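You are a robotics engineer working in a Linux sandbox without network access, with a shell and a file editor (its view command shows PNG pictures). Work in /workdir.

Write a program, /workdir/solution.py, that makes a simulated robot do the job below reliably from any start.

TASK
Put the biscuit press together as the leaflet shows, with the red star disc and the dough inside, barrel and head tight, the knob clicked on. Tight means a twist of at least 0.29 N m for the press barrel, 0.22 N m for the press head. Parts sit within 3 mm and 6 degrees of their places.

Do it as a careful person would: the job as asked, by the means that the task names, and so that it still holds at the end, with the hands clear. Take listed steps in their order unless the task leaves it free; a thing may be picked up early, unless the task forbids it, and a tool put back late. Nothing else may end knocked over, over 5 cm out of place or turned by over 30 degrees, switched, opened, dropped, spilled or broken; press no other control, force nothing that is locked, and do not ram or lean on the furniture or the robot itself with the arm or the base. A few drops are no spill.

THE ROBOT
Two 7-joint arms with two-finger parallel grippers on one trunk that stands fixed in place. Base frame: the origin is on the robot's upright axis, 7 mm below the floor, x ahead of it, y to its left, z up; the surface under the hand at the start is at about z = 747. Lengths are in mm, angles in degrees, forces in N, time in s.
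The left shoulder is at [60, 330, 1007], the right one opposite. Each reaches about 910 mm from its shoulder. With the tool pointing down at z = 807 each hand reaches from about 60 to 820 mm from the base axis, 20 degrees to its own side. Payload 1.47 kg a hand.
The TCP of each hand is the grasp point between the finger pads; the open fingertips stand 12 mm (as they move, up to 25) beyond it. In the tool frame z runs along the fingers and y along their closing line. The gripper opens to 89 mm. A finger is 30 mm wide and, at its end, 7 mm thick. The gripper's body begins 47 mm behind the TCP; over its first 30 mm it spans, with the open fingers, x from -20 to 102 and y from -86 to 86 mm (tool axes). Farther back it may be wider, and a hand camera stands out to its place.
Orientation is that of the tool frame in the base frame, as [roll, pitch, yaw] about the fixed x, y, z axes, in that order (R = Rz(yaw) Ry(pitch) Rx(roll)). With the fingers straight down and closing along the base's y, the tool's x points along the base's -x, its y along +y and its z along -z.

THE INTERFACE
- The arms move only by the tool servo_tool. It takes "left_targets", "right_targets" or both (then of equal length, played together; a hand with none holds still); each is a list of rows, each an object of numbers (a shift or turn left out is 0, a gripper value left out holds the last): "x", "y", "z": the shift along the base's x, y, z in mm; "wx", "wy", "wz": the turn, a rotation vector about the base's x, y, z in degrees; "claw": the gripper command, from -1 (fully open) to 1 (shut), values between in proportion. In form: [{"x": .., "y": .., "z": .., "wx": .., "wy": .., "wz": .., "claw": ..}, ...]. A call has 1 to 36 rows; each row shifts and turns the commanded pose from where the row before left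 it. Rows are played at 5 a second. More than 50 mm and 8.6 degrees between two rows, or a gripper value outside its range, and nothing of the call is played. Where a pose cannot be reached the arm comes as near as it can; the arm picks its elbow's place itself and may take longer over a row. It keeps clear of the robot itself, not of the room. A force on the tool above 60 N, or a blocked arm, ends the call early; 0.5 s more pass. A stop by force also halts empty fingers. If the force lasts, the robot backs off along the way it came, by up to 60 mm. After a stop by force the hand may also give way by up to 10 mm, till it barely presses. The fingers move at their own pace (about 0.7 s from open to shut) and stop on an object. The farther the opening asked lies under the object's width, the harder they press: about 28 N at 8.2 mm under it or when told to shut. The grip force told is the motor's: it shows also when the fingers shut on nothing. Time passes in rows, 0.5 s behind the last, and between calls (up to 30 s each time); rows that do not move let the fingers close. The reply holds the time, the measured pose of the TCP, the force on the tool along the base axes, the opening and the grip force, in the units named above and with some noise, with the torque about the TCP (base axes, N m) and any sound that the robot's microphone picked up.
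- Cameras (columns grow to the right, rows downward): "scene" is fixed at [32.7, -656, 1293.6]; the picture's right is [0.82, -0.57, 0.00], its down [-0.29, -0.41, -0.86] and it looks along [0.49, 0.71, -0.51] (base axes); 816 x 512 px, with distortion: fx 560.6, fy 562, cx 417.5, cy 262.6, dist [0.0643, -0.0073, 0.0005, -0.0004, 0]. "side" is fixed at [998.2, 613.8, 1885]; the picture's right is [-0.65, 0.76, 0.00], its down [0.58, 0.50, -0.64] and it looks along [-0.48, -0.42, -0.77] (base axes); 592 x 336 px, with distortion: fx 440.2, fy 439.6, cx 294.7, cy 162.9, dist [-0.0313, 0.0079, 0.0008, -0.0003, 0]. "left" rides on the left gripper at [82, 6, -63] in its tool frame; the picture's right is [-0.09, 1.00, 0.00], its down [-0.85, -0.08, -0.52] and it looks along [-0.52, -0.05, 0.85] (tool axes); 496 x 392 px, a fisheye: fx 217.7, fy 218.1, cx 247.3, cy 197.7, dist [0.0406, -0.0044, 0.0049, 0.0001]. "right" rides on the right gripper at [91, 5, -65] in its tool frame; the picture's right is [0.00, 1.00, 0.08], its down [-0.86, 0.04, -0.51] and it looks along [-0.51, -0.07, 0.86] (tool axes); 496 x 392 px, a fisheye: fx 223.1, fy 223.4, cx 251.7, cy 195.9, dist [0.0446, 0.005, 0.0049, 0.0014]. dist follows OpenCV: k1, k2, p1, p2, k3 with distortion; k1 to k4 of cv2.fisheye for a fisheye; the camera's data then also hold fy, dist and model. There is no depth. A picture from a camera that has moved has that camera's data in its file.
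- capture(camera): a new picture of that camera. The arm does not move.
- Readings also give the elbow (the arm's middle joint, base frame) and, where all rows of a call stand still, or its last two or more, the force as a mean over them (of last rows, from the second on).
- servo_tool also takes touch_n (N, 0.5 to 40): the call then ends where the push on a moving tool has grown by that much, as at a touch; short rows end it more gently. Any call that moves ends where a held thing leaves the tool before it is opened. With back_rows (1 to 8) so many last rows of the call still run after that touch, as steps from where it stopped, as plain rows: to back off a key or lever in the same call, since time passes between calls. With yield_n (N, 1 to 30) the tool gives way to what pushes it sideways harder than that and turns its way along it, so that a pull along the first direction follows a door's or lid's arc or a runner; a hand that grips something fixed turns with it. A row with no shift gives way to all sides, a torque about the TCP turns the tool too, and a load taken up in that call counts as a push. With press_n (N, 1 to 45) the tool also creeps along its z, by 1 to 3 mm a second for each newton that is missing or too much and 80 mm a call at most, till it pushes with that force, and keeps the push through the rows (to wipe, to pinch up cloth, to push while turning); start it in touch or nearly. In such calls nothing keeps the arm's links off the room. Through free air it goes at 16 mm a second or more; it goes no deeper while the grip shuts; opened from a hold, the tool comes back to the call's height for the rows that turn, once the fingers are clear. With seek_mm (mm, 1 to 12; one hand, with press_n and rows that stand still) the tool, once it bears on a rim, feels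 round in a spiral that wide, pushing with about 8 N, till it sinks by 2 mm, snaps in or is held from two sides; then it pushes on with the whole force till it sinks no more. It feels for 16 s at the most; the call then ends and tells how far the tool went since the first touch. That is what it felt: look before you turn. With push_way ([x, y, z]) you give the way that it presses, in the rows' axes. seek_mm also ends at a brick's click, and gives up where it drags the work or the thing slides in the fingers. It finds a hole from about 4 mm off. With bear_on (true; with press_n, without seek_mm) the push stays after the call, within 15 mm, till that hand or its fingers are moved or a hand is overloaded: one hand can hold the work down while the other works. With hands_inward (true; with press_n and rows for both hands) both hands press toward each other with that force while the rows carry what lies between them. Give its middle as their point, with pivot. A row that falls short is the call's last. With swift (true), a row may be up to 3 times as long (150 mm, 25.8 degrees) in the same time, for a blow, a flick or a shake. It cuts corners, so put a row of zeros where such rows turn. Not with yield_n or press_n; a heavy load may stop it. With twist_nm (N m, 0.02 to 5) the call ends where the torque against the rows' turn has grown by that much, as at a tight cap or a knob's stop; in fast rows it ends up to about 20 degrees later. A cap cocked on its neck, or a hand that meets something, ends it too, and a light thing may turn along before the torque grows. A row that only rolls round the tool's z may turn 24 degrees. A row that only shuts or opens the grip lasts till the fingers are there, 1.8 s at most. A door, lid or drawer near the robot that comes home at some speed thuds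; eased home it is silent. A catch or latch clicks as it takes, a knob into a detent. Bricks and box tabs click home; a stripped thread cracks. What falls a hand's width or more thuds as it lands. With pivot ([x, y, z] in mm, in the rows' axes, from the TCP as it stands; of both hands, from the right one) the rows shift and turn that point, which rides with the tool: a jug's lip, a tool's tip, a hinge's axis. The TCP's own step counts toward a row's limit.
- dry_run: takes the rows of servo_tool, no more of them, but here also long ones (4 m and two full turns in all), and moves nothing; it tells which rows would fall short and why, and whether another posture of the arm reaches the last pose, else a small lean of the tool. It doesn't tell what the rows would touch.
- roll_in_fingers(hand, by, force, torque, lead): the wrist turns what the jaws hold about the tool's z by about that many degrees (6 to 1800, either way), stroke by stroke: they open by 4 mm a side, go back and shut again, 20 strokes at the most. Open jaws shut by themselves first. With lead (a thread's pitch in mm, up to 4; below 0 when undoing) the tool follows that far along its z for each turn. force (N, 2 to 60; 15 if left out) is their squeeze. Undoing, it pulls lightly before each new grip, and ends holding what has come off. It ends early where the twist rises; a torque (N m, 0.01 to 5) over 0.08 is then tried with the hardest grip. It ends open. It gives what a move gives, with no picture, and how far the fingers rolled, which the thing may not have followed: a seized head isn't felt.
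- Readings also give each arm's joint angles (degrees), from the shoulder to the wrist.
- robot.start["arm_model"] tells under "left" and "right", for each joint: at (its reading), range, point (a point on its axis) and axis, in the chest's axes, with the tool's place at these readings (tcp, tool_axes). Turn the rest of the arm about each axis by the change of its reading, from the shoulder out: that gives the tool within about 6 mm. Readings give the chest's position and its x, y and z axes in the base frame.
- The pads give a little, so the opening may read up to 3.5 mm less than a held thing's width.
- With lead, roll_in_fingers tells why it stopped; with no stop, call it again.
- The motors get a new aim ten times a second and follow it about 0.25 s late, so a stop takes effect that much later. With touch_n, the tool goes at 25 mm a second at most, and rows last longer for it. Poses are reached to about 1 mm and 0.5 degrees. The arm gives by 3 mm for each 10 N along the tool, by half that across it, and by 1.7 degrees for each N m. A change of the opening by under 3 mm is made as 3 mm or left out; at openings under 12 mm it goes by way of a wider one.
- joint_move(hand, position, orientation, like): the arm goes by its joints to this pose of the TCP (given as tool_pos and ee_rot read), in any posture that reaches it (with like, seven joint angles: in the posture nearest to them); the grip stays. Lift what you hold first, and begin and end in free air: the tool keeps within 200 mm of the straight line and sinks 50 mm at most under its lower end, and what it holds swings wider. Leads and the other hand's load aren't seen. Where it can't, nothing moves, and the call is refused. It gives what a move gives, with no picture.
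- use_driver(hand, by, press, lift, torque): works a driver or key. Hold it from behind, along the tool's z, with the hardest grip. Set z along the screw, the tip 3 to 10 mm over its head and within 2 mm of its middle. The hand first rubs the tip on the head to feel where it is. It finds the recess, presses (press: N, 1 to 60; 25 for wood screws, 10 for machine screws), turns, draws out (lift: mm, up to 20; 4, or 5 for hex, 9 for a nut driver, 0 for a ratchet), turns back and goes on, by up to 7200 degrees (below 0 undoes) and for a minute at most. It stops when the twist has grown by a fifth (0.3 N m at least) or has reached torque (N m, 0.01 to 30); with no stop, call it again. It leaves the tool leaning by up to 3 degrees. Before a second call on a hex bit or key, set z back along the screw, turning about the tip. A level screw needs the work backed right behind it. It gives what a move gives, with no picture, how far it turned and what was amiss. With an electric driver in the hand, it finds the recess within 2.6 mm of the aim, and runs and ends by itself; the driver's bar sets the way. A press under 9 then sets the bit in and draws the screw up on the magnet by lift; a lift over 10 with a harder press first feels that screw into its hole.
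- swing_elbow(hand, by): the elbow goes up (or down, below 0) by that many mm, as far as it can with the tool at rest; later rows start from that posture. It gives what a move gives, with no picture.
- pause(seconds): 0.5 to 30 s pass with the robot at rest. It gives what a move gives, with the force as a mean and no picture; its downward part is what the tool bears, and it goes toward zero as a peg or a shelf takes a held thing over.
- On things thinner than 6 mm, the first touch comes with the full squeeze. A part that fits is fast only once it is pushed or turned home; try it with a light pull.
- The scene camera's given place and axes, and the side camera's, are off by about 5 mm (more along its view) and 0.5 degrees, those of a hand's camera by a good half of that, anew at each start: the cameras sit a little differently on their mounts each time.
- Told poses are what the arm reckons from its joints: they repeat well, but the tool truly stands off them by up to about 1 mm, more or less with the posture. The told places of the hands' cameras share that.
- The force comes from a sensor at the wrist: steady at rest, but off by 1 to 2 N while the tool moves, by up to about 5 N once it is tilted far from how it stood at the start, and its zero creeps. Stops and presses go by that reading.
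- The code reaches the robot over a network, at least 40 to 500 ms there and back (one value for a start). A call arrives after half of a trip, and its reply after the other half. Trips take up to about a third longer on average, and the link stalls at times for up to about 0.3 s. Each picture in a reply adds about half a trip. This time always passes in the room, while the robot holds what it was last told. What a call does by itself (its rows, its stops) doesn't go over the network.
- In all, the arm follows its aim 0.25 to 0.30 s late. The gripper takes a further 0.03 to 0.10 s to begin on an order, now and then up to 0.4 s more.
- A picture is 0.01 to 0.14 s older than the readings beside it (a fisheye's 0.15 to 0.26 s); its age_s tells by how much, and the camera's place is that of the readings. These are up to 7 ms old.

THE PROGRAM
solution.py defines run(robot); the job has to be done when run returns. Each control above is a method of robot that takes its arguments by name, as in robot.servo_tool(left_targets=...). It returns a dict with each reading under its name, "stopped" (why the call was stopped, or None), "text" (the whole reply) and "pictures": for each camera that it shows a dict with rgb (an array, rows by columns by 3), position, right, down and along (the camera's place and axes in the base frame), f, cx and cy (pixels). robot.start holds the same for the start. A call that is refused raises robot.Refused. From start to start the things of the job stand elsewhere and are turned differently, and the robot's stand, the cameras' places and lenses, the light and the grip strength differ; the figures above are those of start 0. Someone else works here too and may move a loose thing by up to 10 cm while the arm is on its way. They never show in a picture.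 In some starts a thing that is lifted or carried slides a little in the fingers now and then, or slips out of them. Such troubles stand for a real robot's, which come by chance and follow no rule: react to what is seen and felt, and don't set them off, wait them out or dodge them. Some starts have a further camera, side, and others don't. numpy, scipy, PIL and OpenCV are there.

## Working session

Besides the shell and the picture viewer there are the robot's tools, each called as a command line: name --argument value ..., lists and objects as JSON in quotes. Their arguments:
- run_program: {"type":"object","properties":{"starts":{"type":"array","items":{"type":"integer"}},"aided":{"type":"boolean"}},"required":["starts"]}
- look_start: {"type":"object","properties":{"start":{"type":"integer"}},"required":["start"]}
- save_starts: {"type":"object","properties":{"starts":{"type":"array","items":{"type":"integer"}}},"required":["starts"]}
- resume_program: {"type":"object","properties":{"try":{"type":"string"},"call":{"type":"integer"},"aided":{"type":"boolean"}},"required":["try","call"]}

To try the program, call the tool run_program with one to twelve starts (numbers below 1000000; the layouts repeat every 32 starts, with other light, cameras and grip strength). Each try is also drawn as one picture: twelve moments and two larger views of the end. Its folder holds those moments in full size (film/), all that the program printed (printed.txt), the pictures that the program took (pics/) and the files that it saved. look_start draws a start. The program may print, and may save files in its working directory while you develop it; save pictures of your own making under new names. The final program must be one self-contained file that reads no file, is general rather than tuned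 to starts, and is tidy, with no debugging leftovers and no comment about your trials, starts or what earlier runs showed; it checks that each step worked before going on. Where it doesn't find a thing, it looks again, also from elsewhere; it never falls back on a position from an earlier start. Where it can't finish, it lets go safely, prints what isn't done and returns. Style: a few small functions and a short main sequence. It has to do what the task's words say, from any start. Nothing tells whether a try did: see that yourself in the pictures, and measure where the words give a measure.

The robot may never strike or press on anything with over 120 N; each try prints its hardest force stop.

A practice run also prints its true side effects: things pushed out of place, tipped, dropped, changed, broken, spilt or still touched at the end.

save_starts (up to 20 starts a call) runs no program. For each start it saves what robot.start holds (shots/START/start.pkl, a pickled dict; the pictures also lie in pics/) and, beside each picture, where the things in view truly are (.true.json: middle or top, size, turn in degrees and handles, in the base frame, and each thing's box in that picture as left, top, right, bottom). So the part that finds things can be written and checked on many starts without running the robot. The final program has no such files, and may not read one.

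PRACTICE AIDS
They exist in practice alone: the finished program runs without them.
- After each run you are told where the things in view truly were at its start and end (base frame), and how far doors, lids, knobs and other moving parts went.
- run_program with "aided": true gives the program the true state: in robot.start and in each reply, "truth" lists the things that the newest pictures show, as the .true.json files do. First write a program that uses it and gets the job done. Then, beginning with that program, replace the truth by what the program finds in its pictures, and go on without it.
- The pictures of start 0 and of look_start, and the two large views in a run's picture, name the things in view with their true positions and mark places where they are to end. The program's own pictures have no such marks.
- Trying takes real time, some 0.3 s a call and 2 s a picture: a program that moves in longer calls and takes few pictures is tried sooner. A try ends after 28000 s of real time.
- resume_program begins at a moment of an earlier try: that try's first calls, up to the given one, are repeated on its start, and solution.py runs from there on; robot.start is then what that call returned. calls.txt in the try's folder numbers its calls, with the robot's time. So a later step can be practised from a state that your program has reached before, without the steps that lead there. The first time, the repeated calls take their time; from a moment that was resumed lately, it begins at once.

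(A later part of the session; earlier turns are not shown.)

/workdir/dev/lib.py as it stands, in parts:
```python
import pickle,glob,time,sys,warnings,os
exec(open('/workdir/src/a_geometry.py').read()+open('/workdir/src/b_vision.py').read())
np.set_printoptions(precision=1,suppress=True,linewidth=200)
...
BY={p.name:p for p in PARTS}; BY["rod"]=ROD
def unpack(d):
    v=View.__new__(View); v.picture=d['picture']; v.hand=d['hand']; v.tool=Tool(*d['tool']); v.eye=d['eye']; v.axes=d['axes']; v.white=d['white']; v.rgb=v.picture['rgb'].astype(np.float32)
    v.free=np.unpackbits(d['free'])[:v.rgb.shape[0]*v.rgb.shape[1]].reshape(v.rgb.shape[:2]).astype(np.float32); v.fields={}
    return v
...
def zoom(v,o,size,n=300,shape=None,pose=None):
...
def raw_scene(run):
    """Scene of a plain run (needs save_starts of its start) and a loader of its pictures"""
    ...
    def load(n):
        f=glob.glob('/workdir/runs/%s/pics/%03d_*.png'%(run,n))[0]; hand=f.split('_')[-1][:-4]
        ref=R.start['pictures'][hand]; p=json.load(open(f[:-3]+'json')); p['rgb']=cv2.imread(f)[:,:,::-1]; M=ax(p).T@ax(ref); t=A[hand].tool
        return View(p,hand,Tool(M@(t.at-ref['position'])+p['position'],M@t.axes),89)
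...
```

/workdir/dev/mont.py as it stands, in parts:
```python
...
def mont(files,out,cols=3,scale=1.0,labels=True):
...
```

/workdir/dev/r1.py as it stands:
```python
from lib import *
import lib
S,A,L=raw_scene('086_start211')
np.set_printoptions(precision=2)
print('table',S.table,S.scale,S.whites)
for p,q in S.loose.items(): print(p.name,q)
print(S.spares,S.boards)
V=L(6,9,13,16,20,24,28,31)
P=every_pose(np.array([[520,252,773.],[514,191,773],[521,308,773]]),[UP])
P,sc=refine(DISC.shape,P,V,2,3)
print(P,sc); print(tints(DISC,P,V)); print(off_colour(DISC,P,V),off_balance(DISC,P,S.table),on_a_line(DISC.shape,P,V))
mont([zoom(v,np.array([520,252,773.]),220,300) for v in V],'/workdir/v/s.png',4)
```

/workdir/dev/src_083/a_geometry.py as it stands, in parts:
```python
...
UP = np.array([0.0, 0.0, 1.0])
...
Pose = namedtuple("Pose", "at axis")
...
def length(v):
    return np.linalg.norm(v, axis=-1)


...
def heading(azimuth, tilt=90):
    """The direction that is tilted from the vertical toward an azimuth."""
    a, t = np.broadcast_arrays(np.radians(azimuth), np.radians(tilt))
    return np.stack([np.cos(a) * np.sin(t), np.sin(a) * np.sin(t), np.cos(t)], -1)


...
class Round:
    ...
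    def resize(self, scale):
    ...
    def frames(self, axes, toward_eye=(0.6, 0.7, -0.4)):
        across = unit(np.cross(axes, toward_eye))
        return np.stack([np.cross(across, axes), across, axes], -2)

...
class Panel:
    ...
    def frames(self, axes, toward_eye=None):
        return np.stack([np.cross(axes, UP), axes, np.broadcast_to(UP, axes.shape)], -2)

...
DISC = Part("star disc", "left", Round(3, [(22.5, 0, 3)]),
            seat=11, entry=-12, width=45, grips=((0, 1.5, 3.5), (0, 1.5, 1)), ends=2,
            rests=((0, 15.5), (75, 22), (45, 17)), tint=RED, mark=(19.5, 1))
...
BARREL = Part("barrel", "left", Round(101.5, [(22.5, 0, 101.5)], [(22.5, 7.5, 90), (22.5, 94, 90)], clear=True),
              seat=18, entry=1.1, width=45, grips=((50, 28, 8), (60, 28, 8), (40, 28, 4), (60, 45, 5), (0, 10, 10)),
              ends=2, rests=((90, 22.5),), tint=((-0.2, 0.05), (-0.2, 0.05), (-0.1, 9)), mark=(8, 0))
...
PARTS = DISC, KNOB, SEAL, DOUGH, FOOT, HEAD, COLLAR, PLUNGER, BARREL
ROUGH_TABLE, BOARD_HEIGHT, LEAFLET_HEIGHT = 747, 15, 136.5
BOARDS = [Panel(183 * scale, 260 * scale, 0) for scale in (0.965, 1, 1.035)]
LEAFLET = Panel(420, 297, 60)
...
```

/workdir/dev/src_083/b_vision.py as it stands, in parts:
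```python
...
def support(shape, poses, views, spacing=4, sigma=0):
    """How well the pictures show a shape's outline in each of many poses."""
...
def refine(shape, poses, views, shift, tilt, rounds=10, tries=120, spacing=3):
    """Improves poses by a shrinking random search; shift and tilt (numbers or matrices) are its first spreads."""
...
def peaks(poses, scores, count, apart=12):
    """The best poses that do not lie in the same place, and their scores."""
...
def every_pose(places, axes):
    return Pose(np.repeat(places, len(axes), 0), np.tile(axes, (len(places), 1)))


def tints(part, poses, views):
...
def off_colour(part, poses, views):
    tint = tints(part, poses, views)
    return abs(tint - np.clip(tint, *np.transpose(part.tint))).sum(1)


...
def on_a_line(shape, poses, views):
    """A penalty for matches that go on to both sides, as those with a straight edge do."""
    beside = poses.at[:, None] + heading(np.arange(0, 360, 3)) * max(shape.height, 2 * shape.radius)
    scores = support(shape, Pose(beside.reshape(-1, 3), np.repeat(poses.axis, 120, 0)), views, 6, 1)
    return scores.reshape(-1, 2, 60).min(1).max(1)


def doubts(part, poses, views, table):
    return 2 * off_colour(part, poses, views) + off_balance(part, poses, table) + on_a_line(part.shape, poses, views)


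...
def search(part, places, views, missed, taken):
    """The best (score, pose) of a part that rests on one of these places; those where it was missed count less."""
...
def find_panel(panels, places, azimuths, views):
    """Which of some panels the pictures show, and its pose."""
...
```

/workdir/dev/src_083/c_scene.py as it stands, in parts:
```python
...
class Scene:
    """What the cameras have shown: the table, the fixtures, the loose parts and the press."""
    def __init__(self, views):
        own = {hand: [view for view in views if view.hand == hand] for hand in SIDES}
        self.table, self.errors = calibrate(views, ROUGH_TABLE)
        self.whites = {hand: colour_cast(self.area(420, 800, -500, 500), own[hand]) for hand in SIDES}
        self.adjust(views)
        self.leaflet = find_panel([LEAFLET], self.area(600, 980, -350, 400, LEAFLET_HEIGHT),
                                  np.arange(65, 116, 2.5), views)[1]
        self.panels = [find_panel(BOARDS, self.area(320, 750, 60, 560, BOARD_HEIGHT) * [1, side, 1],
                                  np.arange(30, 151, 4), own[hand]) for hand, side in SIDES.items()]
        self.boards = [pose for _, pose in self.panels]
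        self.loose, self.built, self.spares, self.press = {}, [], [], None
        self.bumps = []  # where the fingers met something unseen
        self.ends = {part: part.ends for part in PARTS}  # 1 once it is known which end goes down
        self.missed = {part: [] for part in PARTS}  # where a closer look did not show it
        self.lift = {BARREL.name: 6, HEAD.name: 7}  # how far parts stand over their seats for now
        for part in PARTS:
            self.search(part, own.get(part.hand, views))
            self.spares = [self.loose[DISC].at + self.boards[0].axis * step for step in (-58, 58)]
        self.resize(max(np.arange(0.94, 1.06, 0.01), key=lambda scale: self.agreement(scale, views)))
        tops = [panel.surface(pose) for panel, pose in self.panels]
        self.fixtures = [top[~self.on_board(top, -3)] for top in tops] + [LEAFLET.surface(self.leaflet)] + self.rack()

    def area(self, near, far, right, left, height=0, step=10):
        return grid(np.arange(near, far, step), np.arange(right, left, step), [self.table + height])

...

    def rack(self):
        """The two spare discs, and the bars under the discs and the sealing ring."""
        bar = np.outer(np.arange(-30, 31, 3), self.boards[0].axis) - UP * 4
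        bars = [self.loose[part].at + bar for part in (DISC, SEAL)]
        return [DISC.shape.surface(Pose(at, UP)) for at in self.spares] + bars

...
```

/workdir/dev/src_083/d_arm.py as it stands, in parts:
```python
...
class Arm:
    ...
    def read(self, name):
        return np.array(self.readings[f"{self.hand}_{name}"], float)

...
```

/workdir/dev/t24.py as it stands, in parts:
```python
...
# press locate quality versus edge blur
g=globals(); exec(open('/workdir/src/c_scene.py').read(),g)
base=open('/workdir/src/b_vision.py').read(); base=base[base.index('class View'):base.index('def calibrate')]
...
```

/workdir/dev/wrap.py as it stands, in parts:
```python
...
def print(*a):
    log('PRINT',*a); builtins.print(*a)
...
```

```bash
cd /workdir/dev && cat > r3.py <<'E'
from lib import *
S,A,L=raw_scene('086_start211')
np.set_printoptions(precision=2)
V=L(6,9,13,16,20,24,28,31)
o=np.array([801,215,764.])
print('leaflet',S.leaflet,(o-S.leaflet.at)@LEAFLET.frames(S.leaflet.axis).T)
P=every_pose([o],heading(np.arange(0,180,10)))
P,sc=refine(BARREL.shape,P,V,3,5); i=np.argsort(-sc)[:2]; P=Pose(P.at[i],P.axis[i])
print(P,sc[i],tints(BARREL,P,V),doubts(BARREL,P,V,S.table),on_a_line(BARREL.shape,P,V))
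q=S.loose[BARREL]; Q=every_pose([q.at],[q.axis]); print('wrong',support(BARREL.shape,Q,V,2),tints(BARREL,Q,V),doubts(BARREL,Q,V,S.table))
for k in range(4):
    S.missed[BARREL].append(S.loose[BARREL].at); print(S.search(BARREL,V),S.loose[BARREL])
mont([zoom(v,o,260,300) for v in V]+[zoom(v,q.at,260,300,BARREL.shape,q) for v in V[:4]],'/workdir/v/s.png',4)
E
python3 r3.py
```

```text
leaflet Pose(at=array([873.43, -13.53, 879.04]), axis=array([0.11, 0.99, 0.  ])) [ -96.41  219.5  -115.04]
Pose(at=array([[801.29, 215.1 , 764.02],
       [801.28, 215.09, 764.08]]), axis=array([[-0.04,  1.  ,  0.01],
       [-0.04,  1.  ,  0.01]])) [0.51 0.51] [[-0.06 -0.05  0.09]
 [-0.06 -0.05  0.09]] [0.07 0.07] [0.07 0.07]
wrong [0.35] [[-0.03  0.02 -0.03]] [0.05]
0.4439062937926555 Pose(at=array([801.27, 215.05, 764.03]), axis=array([-0.04,  1.  ,  0.01]))
0.373620308896604 Pose(at=array([801.3 , 215.07, 764.  ]), axis=array([-0.04,  1.  ,  0.01]))
0.30384076439718294 Pose(at=array([801.24, 215.14, 764.08]), axis=array([-0.04,  1.  ,  0.01]))
0.23397653390238593 Pose(at=array([801.27, 215.02, 764.12]), axis=array([-0.04,  1.  ,  0.01]))
```

View /workdir/v/s.png

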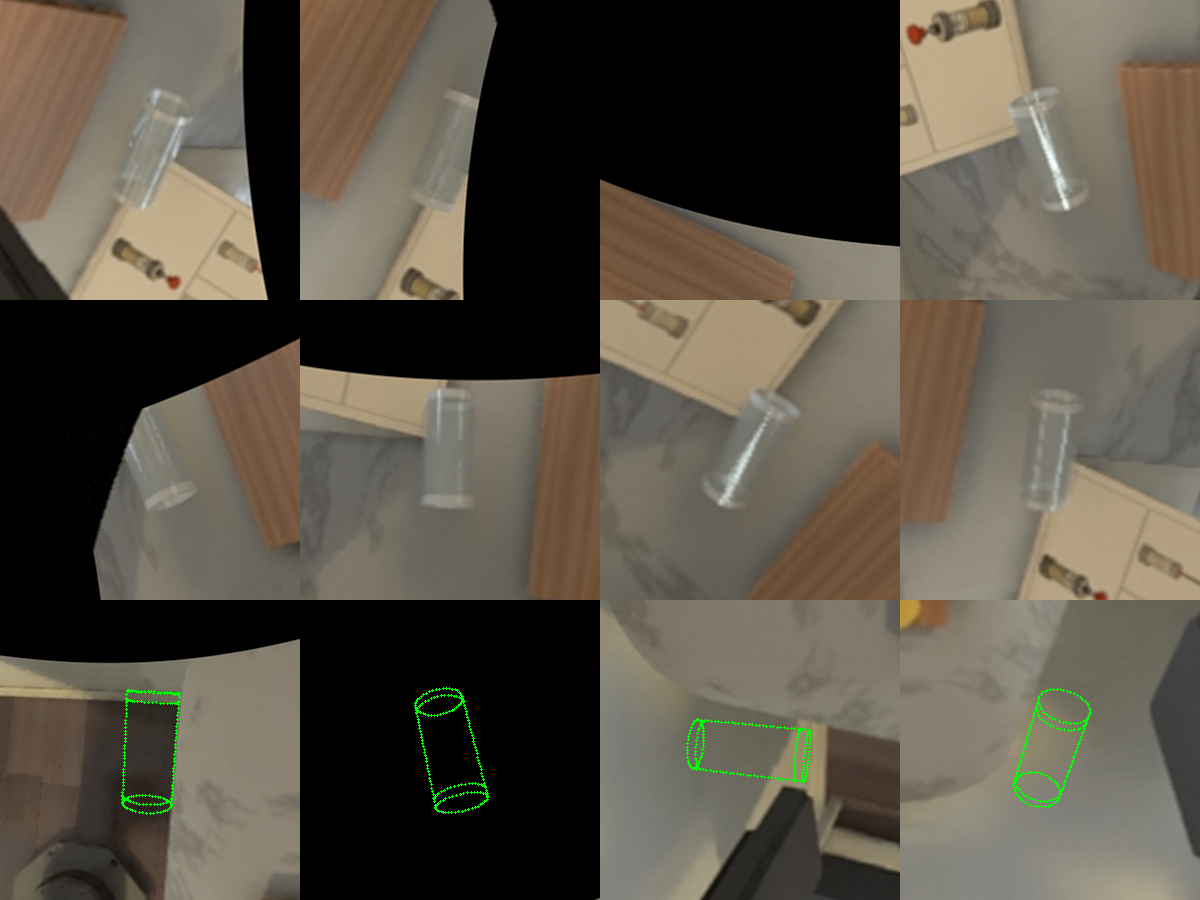

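```bash
cd /workdir/dev && cat > r2.py <<'E'
from lib import *
np.set_printoptions(precision=2)
from collections import defaultdict
R=defaultdict(list)
for f in sorted(glob.glob('/workdir/runs/0[678]*/rec.pkl')):
    run=f.split('/')[-2]
    if run<'063': continue
    L=pickle.load(open(f,'rb')); sv=None; first=True
    for r in L:
        if r['who']=='survey': sv=r; continue
        if r.get('part') not in('star disc','knob'): continue
        p=BY[r['part']]; p.shape.resize(r['scale'])
        if r['who'] in('examine','pick') and r.get('result') and len(r['views'])==2:
            V=[unpack(v) for v in r['views']]; P=every_pose([r['result'][0]],[r['result'][1]])
            R[p.name+' close'].append((run,tints(p,P,V)[0]))
            if p is DISC and sv and first:
                first=False
                V=[unpack(v) for v in sv['views'][:8]]
                ring=P.at[0]+heading(np.arange(0,360,4))*58
                Q=every_pose(ring,[UP]); Q,_=peaks(Q,support(p.shape,Q,V,4,2),2,70)
                Q,s=refine(p.shape,Pose(np.r_[P.at,Q.at],np.r_[P.axis,Q.axis]),V,3,3,6,40)
                t=tints(p,Q,V); y=1+np.argmax(t[1:,0]); ln=on_a_line(p.shape,Q,V)
                R['disc survey'].append((run,t[0])); R['yellow'].append((run,t[y])); R['green'].append((run,t[3-y]))
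                oc=off_colour(p,Q,V); e=s-ln-2*oc
                R['margin'].append((run,np.array([e[0]-e[y],s[0],ln[0]])))
        elif r['who']=='colour':
            V=[unpack(v) for v in r['views']]; P=every_pose([r['guess'][0]],[UP])
            R[p.name+' inside'].append((run,tints(p,P,V)[0]))
pickle.dump(dict(R),open('/tmp/red.pkl','wb'))
for k,v in R.items():
    T=np.array([t for _,t in v]); print(k,len(T)); print(np.percentile(T,[0,3,10,50,90,97,100],axis=0).T)
    if k=='margin': print([(v[i][0],T[i]) for i in np.argsort(T[:,0])[:5]])
    elif k not in('yellow','green'): print([(v[i][0],T[i]) for i in np.argsort(-T[:,1])[:5]])
E
time python3 r2.py
```

```text
star disc close 112
[[ 0.08  0.13  0.22  1.09  1.2   1.37  1.41]
 [-0.44 -0.38 -0.28  0.1   0.91  1.08  1.96]
 [-1.99 -1.72 -1.29 -0.46 -0.14 -0.03  0.14]]
[('077_start169', array([ 1.22,  1.96, -1.99], dtype=float32)), ('077_start165', array([ 0.13,  1.38, -0.26], dtype=float32)), ('077_start165', array([ 0.13,  1.32, -1.26], dtype=float32)), ('077_start165', array([ 0.15,  1.08, -1.86], dtype=float32)), ('077_start165', array([ 0.08,  1.08, -1.72], dtype=float32))]
disc survey 89
[[ 0.4   0.43  0.58  0.87  1.09  1.15  1.22]
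 [-0.31 -0.25 -0.15  0.05  0.37  0.5   0.86]
 [-0.96 -0.61 -0.51 -0.26 -0.01  0.11  0.23]]
[('066_start128', array([ 0.92,  0.86, -0.96], dtype=float32)), ('068_start128', array([ 0.91,  0.85, -0.95], dtype=float32)), ('071_start145', array([ 0.84,  0.55, -0.66], dtype=float32)), ('079_start174', array([ 0.92,  0.47, -0.5 ], dtype=float32)), ('065_start119', array([ 0.77,  0.45, -0.38], dtype=float32))]
yellow 89
[[-0.02  0.04  0.06  0.11  0.17  0.21  0.25]
 [ 0.14  0.34  0.41  0.7   1.02  1.14  1.28]
 [-0.51 -0.47 -0.34 -0.17  0.04  0.14  0.18]]
green 89
[[-0.63 -0.6  -0.58 -0.48 -0.38 -0.33 -0.32]
 [ 0.25  0.29  0.33  0.45  0.57  0.6   0.68]
 [-0.18 -0.13 -0.08  0.09  0.27  0.36  0.44]]
margin 89
[[0.11 0.16 0.25 0.43 0.64 0.76 0.91]
 [0.77 0.82 0.89 1.   1.12 1.15 1.17]
 [0.09 0.1  0.12 0.2  0.25 0.26 0.27]]
[('077_start168', array([0.11, 1.15, 0.26])), ('066_start136', array([0.14, 1.17, 0.25])), ('079_start179', array([0.16, 1.13, 0.17])), ('065_start112', array([0.17, 0.97, 0.25])), ('077_start170', array([0.23, 1.03, 0.2 ]))]
star disc inside 96
[[-0.03  0.54  0.76  0.96  1.14  1.2   1.46]
 [-0.48 -0.33 -0.26  0.02  0.33  0.61  1.19]
 [-2.37 -1.86 -1.78 -1.46 -1.12 -0.88 -0.51]]
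[('077_start165', array([ 0.07,  1.19, -1.66], dtype=float32)), ('077_start169', array([ 1.11,  0.85, -2.37], dtype=float32)), ('068_start128', array([ 0.75,  0.7 , -1.92], dtype=float32)), ('066_start128', array([ 0.82,  0.59, -1.85], dtype=float32)), ('071_start145', array([ 0.85,  0.56, -1.8 ], dtype=float32))]
knob close 94
[[ 0.16  0.21  0.81  1.07  1.29  1.35  1.58]
 [-0.5  -0.4  -0.34 -0.08  0.32  0.53  0.67]
 [-1.53 -1.27 -1.08 -0.59 -0.24 -0.04  0.1 ]]
[('063_start78', array([ 0.97,  0.67, -1.43], dtype=float32)), ('072_start155', array([ 1.02,  0.59, -1.53], dtype=float32)), ('073_start159', array([ 1.28,  0.53, -1.37], dtype=float32)), ('071_start147', array([ 0.99,  0.53, -0.94], dtype=float32)), ('066_start120', array([ 1.05,  0.4 , -0.81], dtype=float32))]
real	0m51.475s
user	0m47.346s
sys	0m3.423s
```

```bash
cd /workdir/dev && cat > r4.py <<'E'
import pickle,numpy as np
np.set_printoptions(precision=2,suppress=True)
R=pickle.load(open('/tmp/red.pkl','rb'))
d=dict(R['disc survey']); y=dict(R['yellow']); m=dict(R['margin'])
for k in sorted(d,key=lambda k:d[k][0])[:12]: print(k,d[k],y[k],m[k],[t[0].round(2) for r,t in R['star disc close'] if r==k],[t[0].round(2) for r,t in R['knob close'] if r==k])
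print()
for k in sorted(d,key=lambda k:m[k][0])[:8]: print(k,d[k],y[k],m[k])
for n in('star disc close','knob close'): print(n,[(r,float(t[0].round(2))) for r,t in R[n] if t[0]<0.6])
E
python3 r4.py
```

```text
069_start134 [ 0.4   0.13 -0.12] [ 0.05  0.32 -0.11] [0.28 0.95 0.17] [np.float32(0.83)] [np.float32(1.0)]
077_start171 [ 0.41 -0.   -0.07] [ 0.09  0.38 -0.33] [0.44 0.81 0.17] [np.float32(0.99)] [np.float32(1.08)]
079_start175 [ 0.42 -0.12  0.23] [0.14 0.41 0.13] [0.37 0.89 0.09] [np.float32(1.37)] [np.float32(1.24)]
065_start111 [0.43 0.02 0.16] [ 0.07  0.42 -0.1 ] [0.54 0.94 0.1 ] [np.float32(1.02)] [np.float32(1.06)]
063_start96 [ 0.48  0.04 -0.16] [0.09 0.62 0.05] [0.5  0.98 0.14] [np.float32(1.15)] [np.float32(1.08), np.float32(1.18)]
079_start180 [ 0.53 -0.03 -0.26] [ 0.08  0.38 -0.11] [0.58 0.86 0.15] [np.float32(1.06)] [np.float32(0.73)]
082_start191 [ 0.55 -0.05  0.02] [0.09 0.33 0.01] [0.77 0.87 0.2 ] [np.float32(0.96)] [np.float32(0.96)]
069_start139 [ 0.57  0.09 -0.1 ] [ 0.06  0.65 -0.42] [0.75 0.92 0.18] [np.float32(1.15)] [np.float32(1.11)]
069_start133 [ 0.57  0.16 -0.14] [ 0.06  0.58 -0.07] [0.67 1.09 0.21] [np.float32(1.03)] [np.float32(1.01), np.float32(0.16), np.float32(0.18), np.float32(0.21), np.float32(0.2)]
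063_start89 [ 0.58  0.15 -0.28] [ 0.06  0.55 -0.26] [0.7  0.95 0.17] [np.float32(1.16)] [np.float32(0.97)]
071_start148 [ 0.59 -0.02 -0.17] [ 0.1   0.4  -0.03] [0.43 0.83 0.2 ] [np.float32(1.11)] [np.float32(1.58), np.float32(1.39)]
063_start116 [ 0.6  -0.09 -0.02] [ 0.12  0.35 -0.09] [0.5  1.12 0.18] [np.float32(1.2)] [np.float32(1.33), np.float32(1.27)]

077_start168 [ 0.86 -0.04 -0.11] [0.11 0.69 0.1 ] [0.11 1.15 0.26]
066_start136 [ 1.22 -0.24 -0.01] [ 0.19  0.98 -0.17] [0.14 1.17 0.25]
079_start179 [ 1.06 -0.08 -0.29] [ 0.2   0.87 -0.16] [0.16 1.13 0.17]
065_start112 [ 1.01 -0.1  -0.33] [ 0.16  0.79 -0.16] [0.17 0.97 0.25]
077_start170 [ 0.69  0.05 -0.1 ] [ 0.11  0.62 -0.06] [0.23 1.03 0.2 ]
073_start163 [ 0.87 -0.09 -0.09] [ 0.19  0.68 -0.24] [0.24 1.05 0.16]
063_start99 [ 0.93 -0.07 -0.23] [ 0.19  0.76 -0.31] [0.24 1.02 0.14]
072_start150 [ 1.06 -0.09 -0.23] [ 0.14  0.88 -0.31] [0.24 1.04 0.2 ]
star disc close [('077_start165', 0.12999999523162842), ('077_start165', 0.12999999523162842), ('077_start165', 0.12999999523162842), ('077_start165', 0.1599999964237213), ('077_start165', 0.14000000059604645), ('077_start165', 0.17000000178813934), ('077_start165', 0.10999999940395355), ('077_start165', 0.15000000596046448), ('077_start165', 0.12999999523162842), ('077_start165', 0.15000000596046448), ('077_start165', 0.07999999821186066), ('077_start165', 0.15000000596046448)]
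knob close [('066_start127', 0.550000011920929), ('069_start133', 0.1599999964237213), ('069_start133', 0.18000000715255737), ('069_start133', 0.20999999344348907), ('069_start133', 0.20000000298023224)]
```

```bash
cd /workdir && cp -r src dev/src_086 && python3 - <<'E'
p='src/c_scene.py'; s=open(p).read()
old='''            self.spares = [self.loose[DISC].at + self.boards[0].axis * step for step in (-58, 58)]
'''
new='''            if part is DISC:
                self.sort_discs(own[part.hand])
'''
assert s.count(old)==1; s=s.replace(old,new)
old='''    def rack(self):
'''
new='''    def sort_discs(self, views):
        """Finds the whole row of three discs from one of them: the reddest is the star disc."""
        slots = self.loose[DISC].at + np.outer(range(-2, 3), self.boards[0].axis) * DISC_SPACING
        discs, _ = peaks(*refine(DISC.shape, every_pose(slots, [UP] * 3), views, 4, 3, 8, 60), 3, 35)
        *spares, star = np.argsort(tints(DISC, discs, views)[:, 0])
        self.loose[DISC], self.spares = Pose(discs.at[star], discs.axis[star]), list(discs.at[spares])

    def rack(self):
'''
assert s.count(old)==1; s=s.replace(old,new); open(p,'w').write(s)
p='src/a_geometry.py'; s=open(p).read()
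old='ROUGH_TABLE, BOARD_HEIGHT, LEAFLET_HEIGHT = 747, 15, 136.5'
assert s.count(old)==1; s=s.replace(old,'ROUGH_TABLE, BOARD_HEIGHT, LEAFLET_HEIGHT, DISC_SPACING = 747, 15, 136.5, 58'); open(p,'w').write(s)
E
cd dev && cat > r5.py <<'E'
from lib import *
exec(open('/workdir/src/c_scene.py').read())
seen=set(); bad=0; n=0
k=int(sys.argv[1])
for f in sorted(glob.glob('/workdir/runs/0[678]*/rec.pkl')):
    run=f.split('/')[-2]; st=int(run.split('start')[1])
    if run<'063' or st in seen or st%2!=k: continue
    L=pickle.load(open(f,'rb')); sv=next((r for r in L if r['who']=='survey'),None)
    r=next((r for r in L if r.get('part')=='star disc' and r['who'] in('examine','pick') and r.get('result')),None)
    if not sv or not r: continue
    seen.add(st); V=[unpack(v) for v in sv['views'][:8]]; del L
    S=Scene.__new__(Scene); S.table=r['table']; S.resize(1); t=time.time()
    S.boards=[find_panel(BOARDS,S.area(320,750,60,560,BOARD_HEIGHT),np.arange(30,151,4),V)[1]]
    T=np.array(r['result'][0]); S.loose={DISC:Pose(T,UP)}; t=time.time(); S.sort_discs(V); t=time.time()-t; sp=np.array(S.spares)
    e=[length(S.loose[DISC].at-T)]; d=length(sp-T); ex=[]
    for s in sp:
        S.loose={DISC:Pose(s,UP)}; S.sort_discs(V); e.append(length(S.loose[DISC].at-T)); ex.append(length(np.array(S.spares)-sp).max())
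    ok=max(e)<3 and max(ex)<3 and abs(d-58).max()<8; n+=1; bad+=not ok
    if not ok: print(run,np.array(e),np.array(ex),d,flush=True)
print(n,'surveys',bad,'bad','%.1f s'%t)
E
nproc; time (OMP_NUM_THREADS=1 python3 r5.py 0 & OMP_NUM_THREADS=1 python3 r5.py 1; wait); python3 r1.py | head -12
```

```text
2
38 surveys 0 bad 0.2 s
41 surveys 0 bad 0.1 s
table 742.5373755252119 0.97 {'left': array([ 0.06,  0.  , -0.16], dtype=float32), 'right': array([ 0.09,  0.  , -0.09], dtype=float32)}
star disc Pose(at=array([519.41, 251.33, 772.65]), axis=array([-0.01, -0.01,  1.  ]))
knob Pose(at=array([ 455.38, -388.71,  769.99]), axis=array([0.05, 0.01, 1.  ]))
sealing ring Pose(at=array([595.48, 199.47, 771.9 ]), axis=array([ 0.06, -0.09,  0.99]))
dough Pose(at=array([421.68, 150.21, 768.14]), axis=array([-0.  , -0.01,  1.  ]))
foot ring Pose(at=array([ 496.95, -124.74,  753.64]), axis=array([ 0.03, -0.02,  1.  ]))
head Pose(at=array([ 531.37, -329.  ,  763.86]), axis=array([ 0.08, -0.03,  1.  ]))
collar Pose(at=array([ 578.93, -226.25,  748.7 ]), axis=array([ 0.06, -0.05,  1.  ]))
plunger Pose(at=array([ 547.26, -472.15,  808.12]), axis=array([-0.  ,  0.01,  1.  ]))
barrel Pose(at=array([800.03, 216.69, 765.36]), axis=array([-0.06,  1.  ,  0.03]))
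[array([514.51, 189.98, 772.98]), array([520.8 , 307.66, 772.16])] [Pose(at=array([606.35, 244.58, 757.54]), axis=array([0.06, 1.  , 0.  ])), Pose(at=array([ 498.15, -380.63,  757.54]), axis=array([0.34, 0.94, 0.  ]))]
Pose(at=array([[519.57, 251.4 , 772.26],
real	1m31.653s
user	2m52.316s
sys	0m1.929s
```

```bash
cd /workdir && cat src/*.py > solution.py && cp solution.py dev/final_087.py && python3 -c "import solution" && wc -l solution.py
```

```text
1573 solution.py
```

run_program --starts '[211,213,214,215,216,217,218]'

```text
start 211: the program ran to its end; ended at 1239 s after 745 calls; force stops 0; side effects: none; picture: runs/088_start211/film.png
truly, at the start (base frame, mm): press foot ring middle [497.0, -124.0, 756.0], turned 34.0 degrees; star disc middle [520.0, 252.0, 773.0], turned -91.0 degrees; sealing ring middle [595.0, 200.0, 771.0], turned 97.0 degrees; dough log middle [422.0, 151.0, 768.0], turned 10.0 degrees; plunger middle [547.0, -472.0, 807.0], turned -171.0 degrees; stop collar middle [579.0, -226.0, 750.0], turned -5.0 degrees; press barrel middle [801.0, 215.0, 764.0], turned 2.0 degrees; press head middle [531.0, -328.0, 766.0], turned 156.0 degrees; plunger knob middle [455.0, -388.0, 771.0], turned -54.0 degrees; diamond disc middle [514.0, 191.0, 773.0], turned -93.0 degrees; disc stand middle [601.0, 245.0, 757.0], turned -93.0 degrees; flower disc middle [521.0, 308.0, 773.0], turned -93.0 degrees; plunger stand middle [497.0, -380.0, 755.0], turned -110.0 degrees
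truly, at the end (base frame, mm): press foot ring middle [500.0, -15.0, 756.0], turned 20.0 degrees; star disc middle [500.0, -15.0, 755.0], turned -119.0 degrees; sealing ring middle [499.0, -15.0, 758.0], turned 64.0 degrees; dough log middle [499.0, -15.0, 782.0], turned 12.0 degrees; plunger middle [500.0, -15.0, 857.0], turned -174.0 degrees; stop collar middle [501.0, -15.0, 872.0], turned -26.0 degrees; press barrel middle [500.0, -15.0, 809.0], turned -122.0 degrees; press head middle [500.0, -15.0, 856.0], turned -160.0 degrees; plunger knob middle [500.0, -15.0, 911.0], turned -59.0 degrees; flower disc middle [521.0, 308.0, 773.0], turned -93.0 degrees; plunger stand middle [497.0, -380.0, 755.0], turned -110.0 degrees; diamond disc middle [514.0, 191.0, 773.0], turned -93.0 degrees; disc stand middle [601.0, 245.0, 757.0], turned -93.0 degrees
The barrel took a twist of 0.45 N m.
the head: it slipped from the fingers
set the head on: it was not in its place
The head took a twist of 0.38 N m.
The press is put together.

start 213: the program ran to its end; ended at 1194 s after 736 calls; force stops 0; side effects: none; picture: runs/088_start213/film.png
truly, at the start (base frame, mm): press foot ring middle [554.0, -5.0, 753.0], turned -115.0 degrees; star disc middle [283.0, 249.0, 770.0], turned 84.0 degrees; sealing ring middle [371.0, 209.0, 768.0], turned 117.0 degrees; dough log middle [470.0, 136.0, 766.0], turned 86.0 degrees; plunger middle [458.0, -450.0, 791.0], turned 10.0 degrees; stop collar middle [508.0, -444.0, 747.0], turned 53.0 degrees; press barrel middle [376.0, 379.0, 771.0], turned 140.0 degrees; press head middle [318.0, -374.0, 748.0], turned 110.0 degrees; plunger knob middle [575.0, -202.0, 769.0], turned 174.0 degrees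; plunger stand middle [457.0, -241.0, 752.0], turned -82.0 degrees; diamond disc middle [290.0, 195.0, 770.0], turned -85.0 degrees; disc stand middle [369.0, 258.0, 754.0], turned -85.0 degrees; flower disc middle [281.0, 307.0, 770.0], turned -85.0 degrees; biscuit press leaflet middle [729.0, -56.0, 872.0], turned -85.0 degrees
truly, at the end (base frame, mm): press foot ring middle [432.0, -6.0, 753.0], turned -126.0 degrees; star disc middle [432.0, -7.0, 752.0], turned 53.0 degrees; sealing ring middle [431.0, -7.0, 756.0], turned 87.0 degrees; dough log middle [430.0, -7.0, 781.0], turned 81.0 degrees; plunger middle [431.0, -6.0, 860.0], turned 8.0 degrees; stop collar middle [432.0, -6.0, 875.0], turned 59.0 degrees; press barrel middle [432.0, -6.0, 809.0], turned -54.0 degrees; press head middle [432.0, -6.0, 858.0], turned 31.0 degrees; plunger knob middle [431.0, -6.0, 916.0], turned 174.0 degrees; flower disc middle [281.0, 307.0, 770.0], turned -85.0 degrees; disc stand middle [369.0, 258.0, 754.0], turned -85.0 degrees; plunger stand middle [457.0, -241.0, 752.0], turned -82.0 degrees; diamond disc middle [290.0, 195.0, 770.0], turned -85.0 degrees
set the barrel on: it did not fit that way
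The barrel took a twist of 0.50 N m.
The head took a twist of 0.43 N m.
The press is put together.

start 214: the program ran to its end; ended at 1332 s after 748 calls; force stops 0; side effects: none; picture: runs/088_start214/film.png
truly, at the start (base frame, mm): press foot ring middle [691.0, 5.0, 749.0], turned -109.0 degrees; star disc middle [527.0, 263.0, 764.0], turned -93.0 degrees; sealing ring middle [600.0, 204.0, 763.0], turned -98.0 degrees; dough log middle [608.0, 112.0, 761.0], turned -131.0 degrees; plunger middle [565.0, -359.0, 801.0], turned 151.0 degrees; stop collar middle [668.0, -351.0, 743.0], turned -55.0 degrees; press barrel middle [610.0, 285.0, 772.0], turned -71.0 degrees; press head middle [595.0, -415.0, 759.0], turned 158.0 degrees; plunger knob middle [364.0, -333.0, 749.0], turned -5.0 degrees; diamond disc middle [521.0, 206.0, 764.0], turned -98.0 degrees; flower disc middle [536.0, 319.0, 764.0], turned -98.0 degrees; disc stand middle [611.0, 251.0, 749.0], turned -98.0 degrees; plunger stand middle [510.0, -406.0, 748.0], turned -114.0 degrees
truly, at the end (base frame, mm): press foot ring middle [502.0, -6.0, 749.0], turned 167.0 degrees; star disc middle [502.0, -6.0, 748.0], turned -75.0 degrees; sealing ring middle [503.0, -6.0, 751.0], turned -129.0 degrees; dough log middle [502.0, -6.0, 776.0], turned -130.0 degrees; plunger middle [503.0, -6.0, 853.0], turned 152.0 degrees; stop collar middle [503.0, -6.0, 867.0], turned -15.0 degrees; press barrel middle [502.0, -6.0, 803.0], turned 51.0 degrees; press head middle [502.0, -6.0, 851.0], turned 120.0 degrees; plunger knob middle [503.0, -6.0, 907.0], turned -50.0 degrees; flower disc middle [536.0, 319.0, 764.0], turned -98.0 degrees; plunger stand middle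 [510.0, -406.0, 748.0], turned -114.0 degrees; diamond disc middle [521.0, 206.0, 764.0], turned -98.0 degrees; disc stand middle [611.0, 251.0, 749.0], turned -98.0 degrees
set the barrel on: it did not fit that way
The barrel took a twist of 0.44 N m.
The head took a twist of 0.37 N m.
The press is put together.

start 215: the program ran to its end; ended at 1372 s after 760 calls; force stops 0; side effects: none; picture: runs/088_start215/film.png
truly, at the start (base frame, mm): press foot ring middle [443.0, -198.0, 762.0], turned 174.0 degrees; star disc middle [408.0, 221.0, 778.0], turned -96.0 degrees; sealing ring middle [485.0, 179.0, 777.0], turned -83.0 degrees; dough log middle [675.0, 200.0, 765.0], turned 95.0 degrees; plunger middle [628.0, -354.0, 801.0], turned -28.0 degrees; stop collar middle [452.0, -341.0, 772.0], turned -112.0 degrees; press barrel middle [592.0, 316.0, 786.0], turned -29.0 degrees; press head middle [569.0, -530.0, 769.0], turned 72.0 degrees; plunger knob middle [328.0, -273.0, 762.0], turned -134.0 degrees; plunger stand middle [454.0, -419.0, 761.0], turned -109.0 degrees; diamond disc middle [413.0, 162.0, 778.0], turned -85.0 degrees; flower disc middle [404.0, 278.0, 778.0], turned -85.0 degrees; disc stand middle [492.0, 226.0, 762.0], turned -85.0 degrees; biscuit press leaflet middle [773.0, -79.0, 881.0], turned -88.0 degrees
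truly, at the end (base frame, mm): press foot ring middle [435.0, -6.0, 762.0], turned 180.0 degrees; star disc middle [435.0, -6.0, 761.0], turned -107.0 degrees; sealing ring middle [436.0, -7.0, 765.0], turned -92.0 degrees; dough log middle [436.0, -7.0, 790.0], turned 123.0 degrees; plunger middle [435.0, -6.0, 870.0], turned -28.0 degrees; stop collar middle [435.0, -6.0, 886.0], turned -106.0 degrees; press barrel middle [435.0, -6.0, 819.0], turned -21.0 degrees; press head middle [435.0, -6.0, 869.0], turned -97.0 degrees; plunger knob middle [435.0, -6.0, 927.0], turned -148.0 degrees; flower disc middle [404.0, 278.0, 778.0], turned -85.0 degrees; plunger stand middle [454.0, -419.0, 761.0], turned -109.0 degrees; diamond disc middle [413.0, 162.0, 778.0], turned -85.0 degrees; disc stand middle [492.0, 226.0, 762.0], turned -85.0 degrees
set the barrel on: it did not fit that way
The barrel took a twist of 0.58 N m.
The head took a twist of 0.46 N m.
The press is put together.

start 216: the program ran to its end; ended at 1225 s after 682 calls; force stops 0; side effects: none; picture: runs/088_start216/film.png
truly, at the start (base frame, mm): press foot ring middle [504.0, 33.0, 755.0], turned -126.0 degrees; star disc middle [461.0, 263.0, 771.0], turned -80.0 degrees; sealing ring middle [542.0, 221.0, 770.0], turned -105.0 degrees; dough log middle [715.0, 134.0, 768.0], turned -41.0 degrees; plunger middle [704.0, -358.0, 808.0], turned -157.0 degrees; stop collar middle [632.0, -235.0, 765.0], turned 108.0 degrees; press barrel middle [596.0, 283.0, 779.0], turned -158.0 degrees; press head middle [600.0, -396.0, 766.0], turned 60.0 degrees; plunger knob middle [551.0, -257.0, 771.0], turned 67.0 degrees; plunger stand middle [573.0, -310.0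, 754.0], turned -85.0 degrees; diamond disc middle [464.0, 202.0, 771.0], turned -85.0 degrees; flower disc middle [454.0, 320.0, 771.0], turned -85.0 degrees; disc stand middle [542.0, 268.0, 756.0], turned -85.0 degrees; biscuit press leaflet middle [903.0, -105.0, 875.0], turned -86.0 degrees
truly, at the end (base frame, mm): press foot ring middle [507.0, 29.0, 755.0], turned -128.0 degrees; star disc middle [508.0, 29.0, 755.0], turned -98.0 degrees; sealing ring middle [508.0, 29.0, 758.0], turned -110.0 degrees; dough log middle [508.0, 29.0, 783.0], turned -116.0 degrees; plunger middle [507.0, 30.0, 860.0], turned -160.0 degrees; stop collar middle [506.0, 30.0, 874.0], turned 113.0 degrees; press barrel middle [507.0, 29.0, 810.0], turned 177.0 degrees; press head middle [507.0, 29.0, 858.0], turned 128.0 degrees; plunger knob middle [507.0, 30.0, 914.0], turned 67.0 degrees; flower disc middle [454.0, 320.0, 771.0], turned -85.0 degrees; diamond disc middle [464.0, 202.0, 771.0], turned -85.0 degrees; disc stand middle [542.0, 268.0, 756.0], turned -85.0 degrees; plunger stand middle [573.0, -310.0, 754.0], turned -85.0 degrees
The barrel took a twist of 0.45 N m.
put the dough in: it was not where it had been
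The head took a twist of 0.42 N m.
The press is put together.

start 217: the program ran to its end; ended at 2191 s after 1275 calls; force stops 0; side effects: none; picture: runs/088_start217/film.png
truly, at the start (base frame, mm): press foot ring middle [407.0, -39.0, 757.0], turned 74.0 degrees; star disc middle [456.0, 386.0, 774.0], turned 40.0 degrees; sealing ring middle [524.0, 317.0, 773.0], turned -104.0 degrees; dough log middle [611.0, 390.0, 785.0], turned -144.0 degrees; plunger middle [440.0, -265.0, 808.0], turned 130.0 degrees; stop collar middle [632.0, -355.0, 752.0], turned -52.0 degrees; press barrel middle [713.0, 375.0, 774.0], turned -44.0 degrees; press head middle [594.0, -238.0, 767.0], turned -6.0 degrees; plunger knob middle [370.0, -310.0, 773.0], turned 30.0 degrees; diamond disc middle [442.0, 327.0, 774.0], turned -104.0 degrees; plunger stand middle [502.0, -261.0, 756.0], turned -101.0 degrees; disc stand middle [540.0, 363.0, 759.0], turned -104.0 degrees; flower disc middle [469.0, 439.0, 774.0], turned -104.0 degrees
truly, at the end (base frame, mm): press foot ring middle [408.0, -41.0, 757.0], turned 75.0 degrees; star disc middle [408.0, -42.0, 757.0], turned 39.0 degrees; sealing ring middle [409.0, -40.0, 760.0], turned -104.0 degrees; dough log middle [611.0, 390.0, 785.0], turned -144.0 degrees; plunger middle [440.0, -265.0, 808.0], turned 130.0 degrees; stop collar middle [632.0, -355.0, 752.0], turned -52.0 degrees; press barrel middle [1033.0, 644.0, 766.0], turned 42.0 degrees; press head middle [594.0, -238.0, 767.0], turned -6.0 degrees; plunger knob middle [370.0, -310.0, 773.0], turned 30.0 degrees; diamond disc middle [442.0, 327.0, 774.0], turned -104.0 degrees; flower disc middle [469.0, 439.0, 774.0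], turned -104.0 degrees; disc stand middle [540.0, 363.0, 759.0], turned -104.0 degrees; plunger stand middle [502.0, -261.0, 756.0], turned -101.0 degrees
set the barrel on: it was not where it had been
set the barrel on: it was not where it had been
set the barrel on: it was not where it had been
set the barrel on: it was not where it had been
set the barrel on: it was not where it had been
set the barrel on: it was not where it had been
set the barrel on: it was not where it had been
set the barrel on: it was not where it had been
set the barrel on: it was not where it had been
set the barrel on: it was not where it had been
set the barrel on: it was not where it had been
set the barrel on: it was not where it had been
set the barrel on: it was not where it had been
set the barrel on: it was not where it had been
Stopped, as 14 attempts failed. Not done: screw the barrel on, put the dough in, put the plunger in, screw the head on, put the collar on, click the knob on, check the press.

start 218: the program ran to its end; ended at 1326 s after 695 calls; force stops 0; side effects: none; picture: runs/088_start218/film.png
truly, at the start (base frame, mm): press foot ring middle [564.0, 66.0, 744.0], turned 150.0 degrees; star disc middle [372.0, 352.0, 760.0], turned 106.0 degrees; sealing ring middle [450.0, 314.0, 759.0], turned -122.0 degrees; dough log middle [661.0, 370.0, 757.0], turned 110.0 degrees; plunger middle [416.0, -124.0, 797.0], turned -24.0 degrees; stop collar middle [524.0, -162.0, 754.0], turned -141.0 degrees; press barrel middle [659.0, 277.0, 753.0], turned 40.0 degrees; press head middle [593.0, -289.0, 751.0], turned 3.0 degrees; plunger knob middle [639.0, -230.0, 760.0], turned -145.0 degrees; diamond disc middle [372.0, 295.0, 760.0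], turned -85.0 degrees; disc stand middle [451.0, 358.0, 745.0], turned -85.0 degrees; flower disc middle [362.0, 406.0, 760.0], turned -85.0 degrees; plunger stand middle [522.0, -180.0, 743.0], turned -95.0 degrees; biscuit press leaflet middle [834.0, 153.0, 863.0], turned -90.0 degrees
truly, at the end (base frame, mm): press foot ring middle [432.0, -3.0, 744.0], turned 146.0 degrees; star disc middle [432.0, -4.0, 744.0], turned 83.0 degrees; sealing ring middle [432.0, -4.0, 747.0], turned -149.0 degrees; dough log middle [432.0, -3.0, 772.0], turned 55.0 degrees; plunger middle [432.0, -3.0, 849.0], turned -25.0 degrees; stop collar middle [432.0, -3.0, 864.0], turned 172.0 degrees; press barrel middle [432.0, -3.0, 799.0], turned 153.0 degrees; press head middle [432.0, -3.0, 847.0], turned 24.0 degrees; plunger knob middle [432.0, -3.0, 903.0], turned -145.0 degrees; flower disc middle [362.0, 406.0, 760.0], turned -85.0 degrees; diamond disc middle [372.0, 295.0, 760.0], turned -85.0 degrees; disc stand middle [451.0, 358.0, 745.0], turned -85.0 degrees; plunger stand middle [522.0, -180.0, 743.0], turned -95.0 degrees
The barrel took a twist of 0.45 N m.
The head took a twist of 0.40 N m.
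The press is put together.
```

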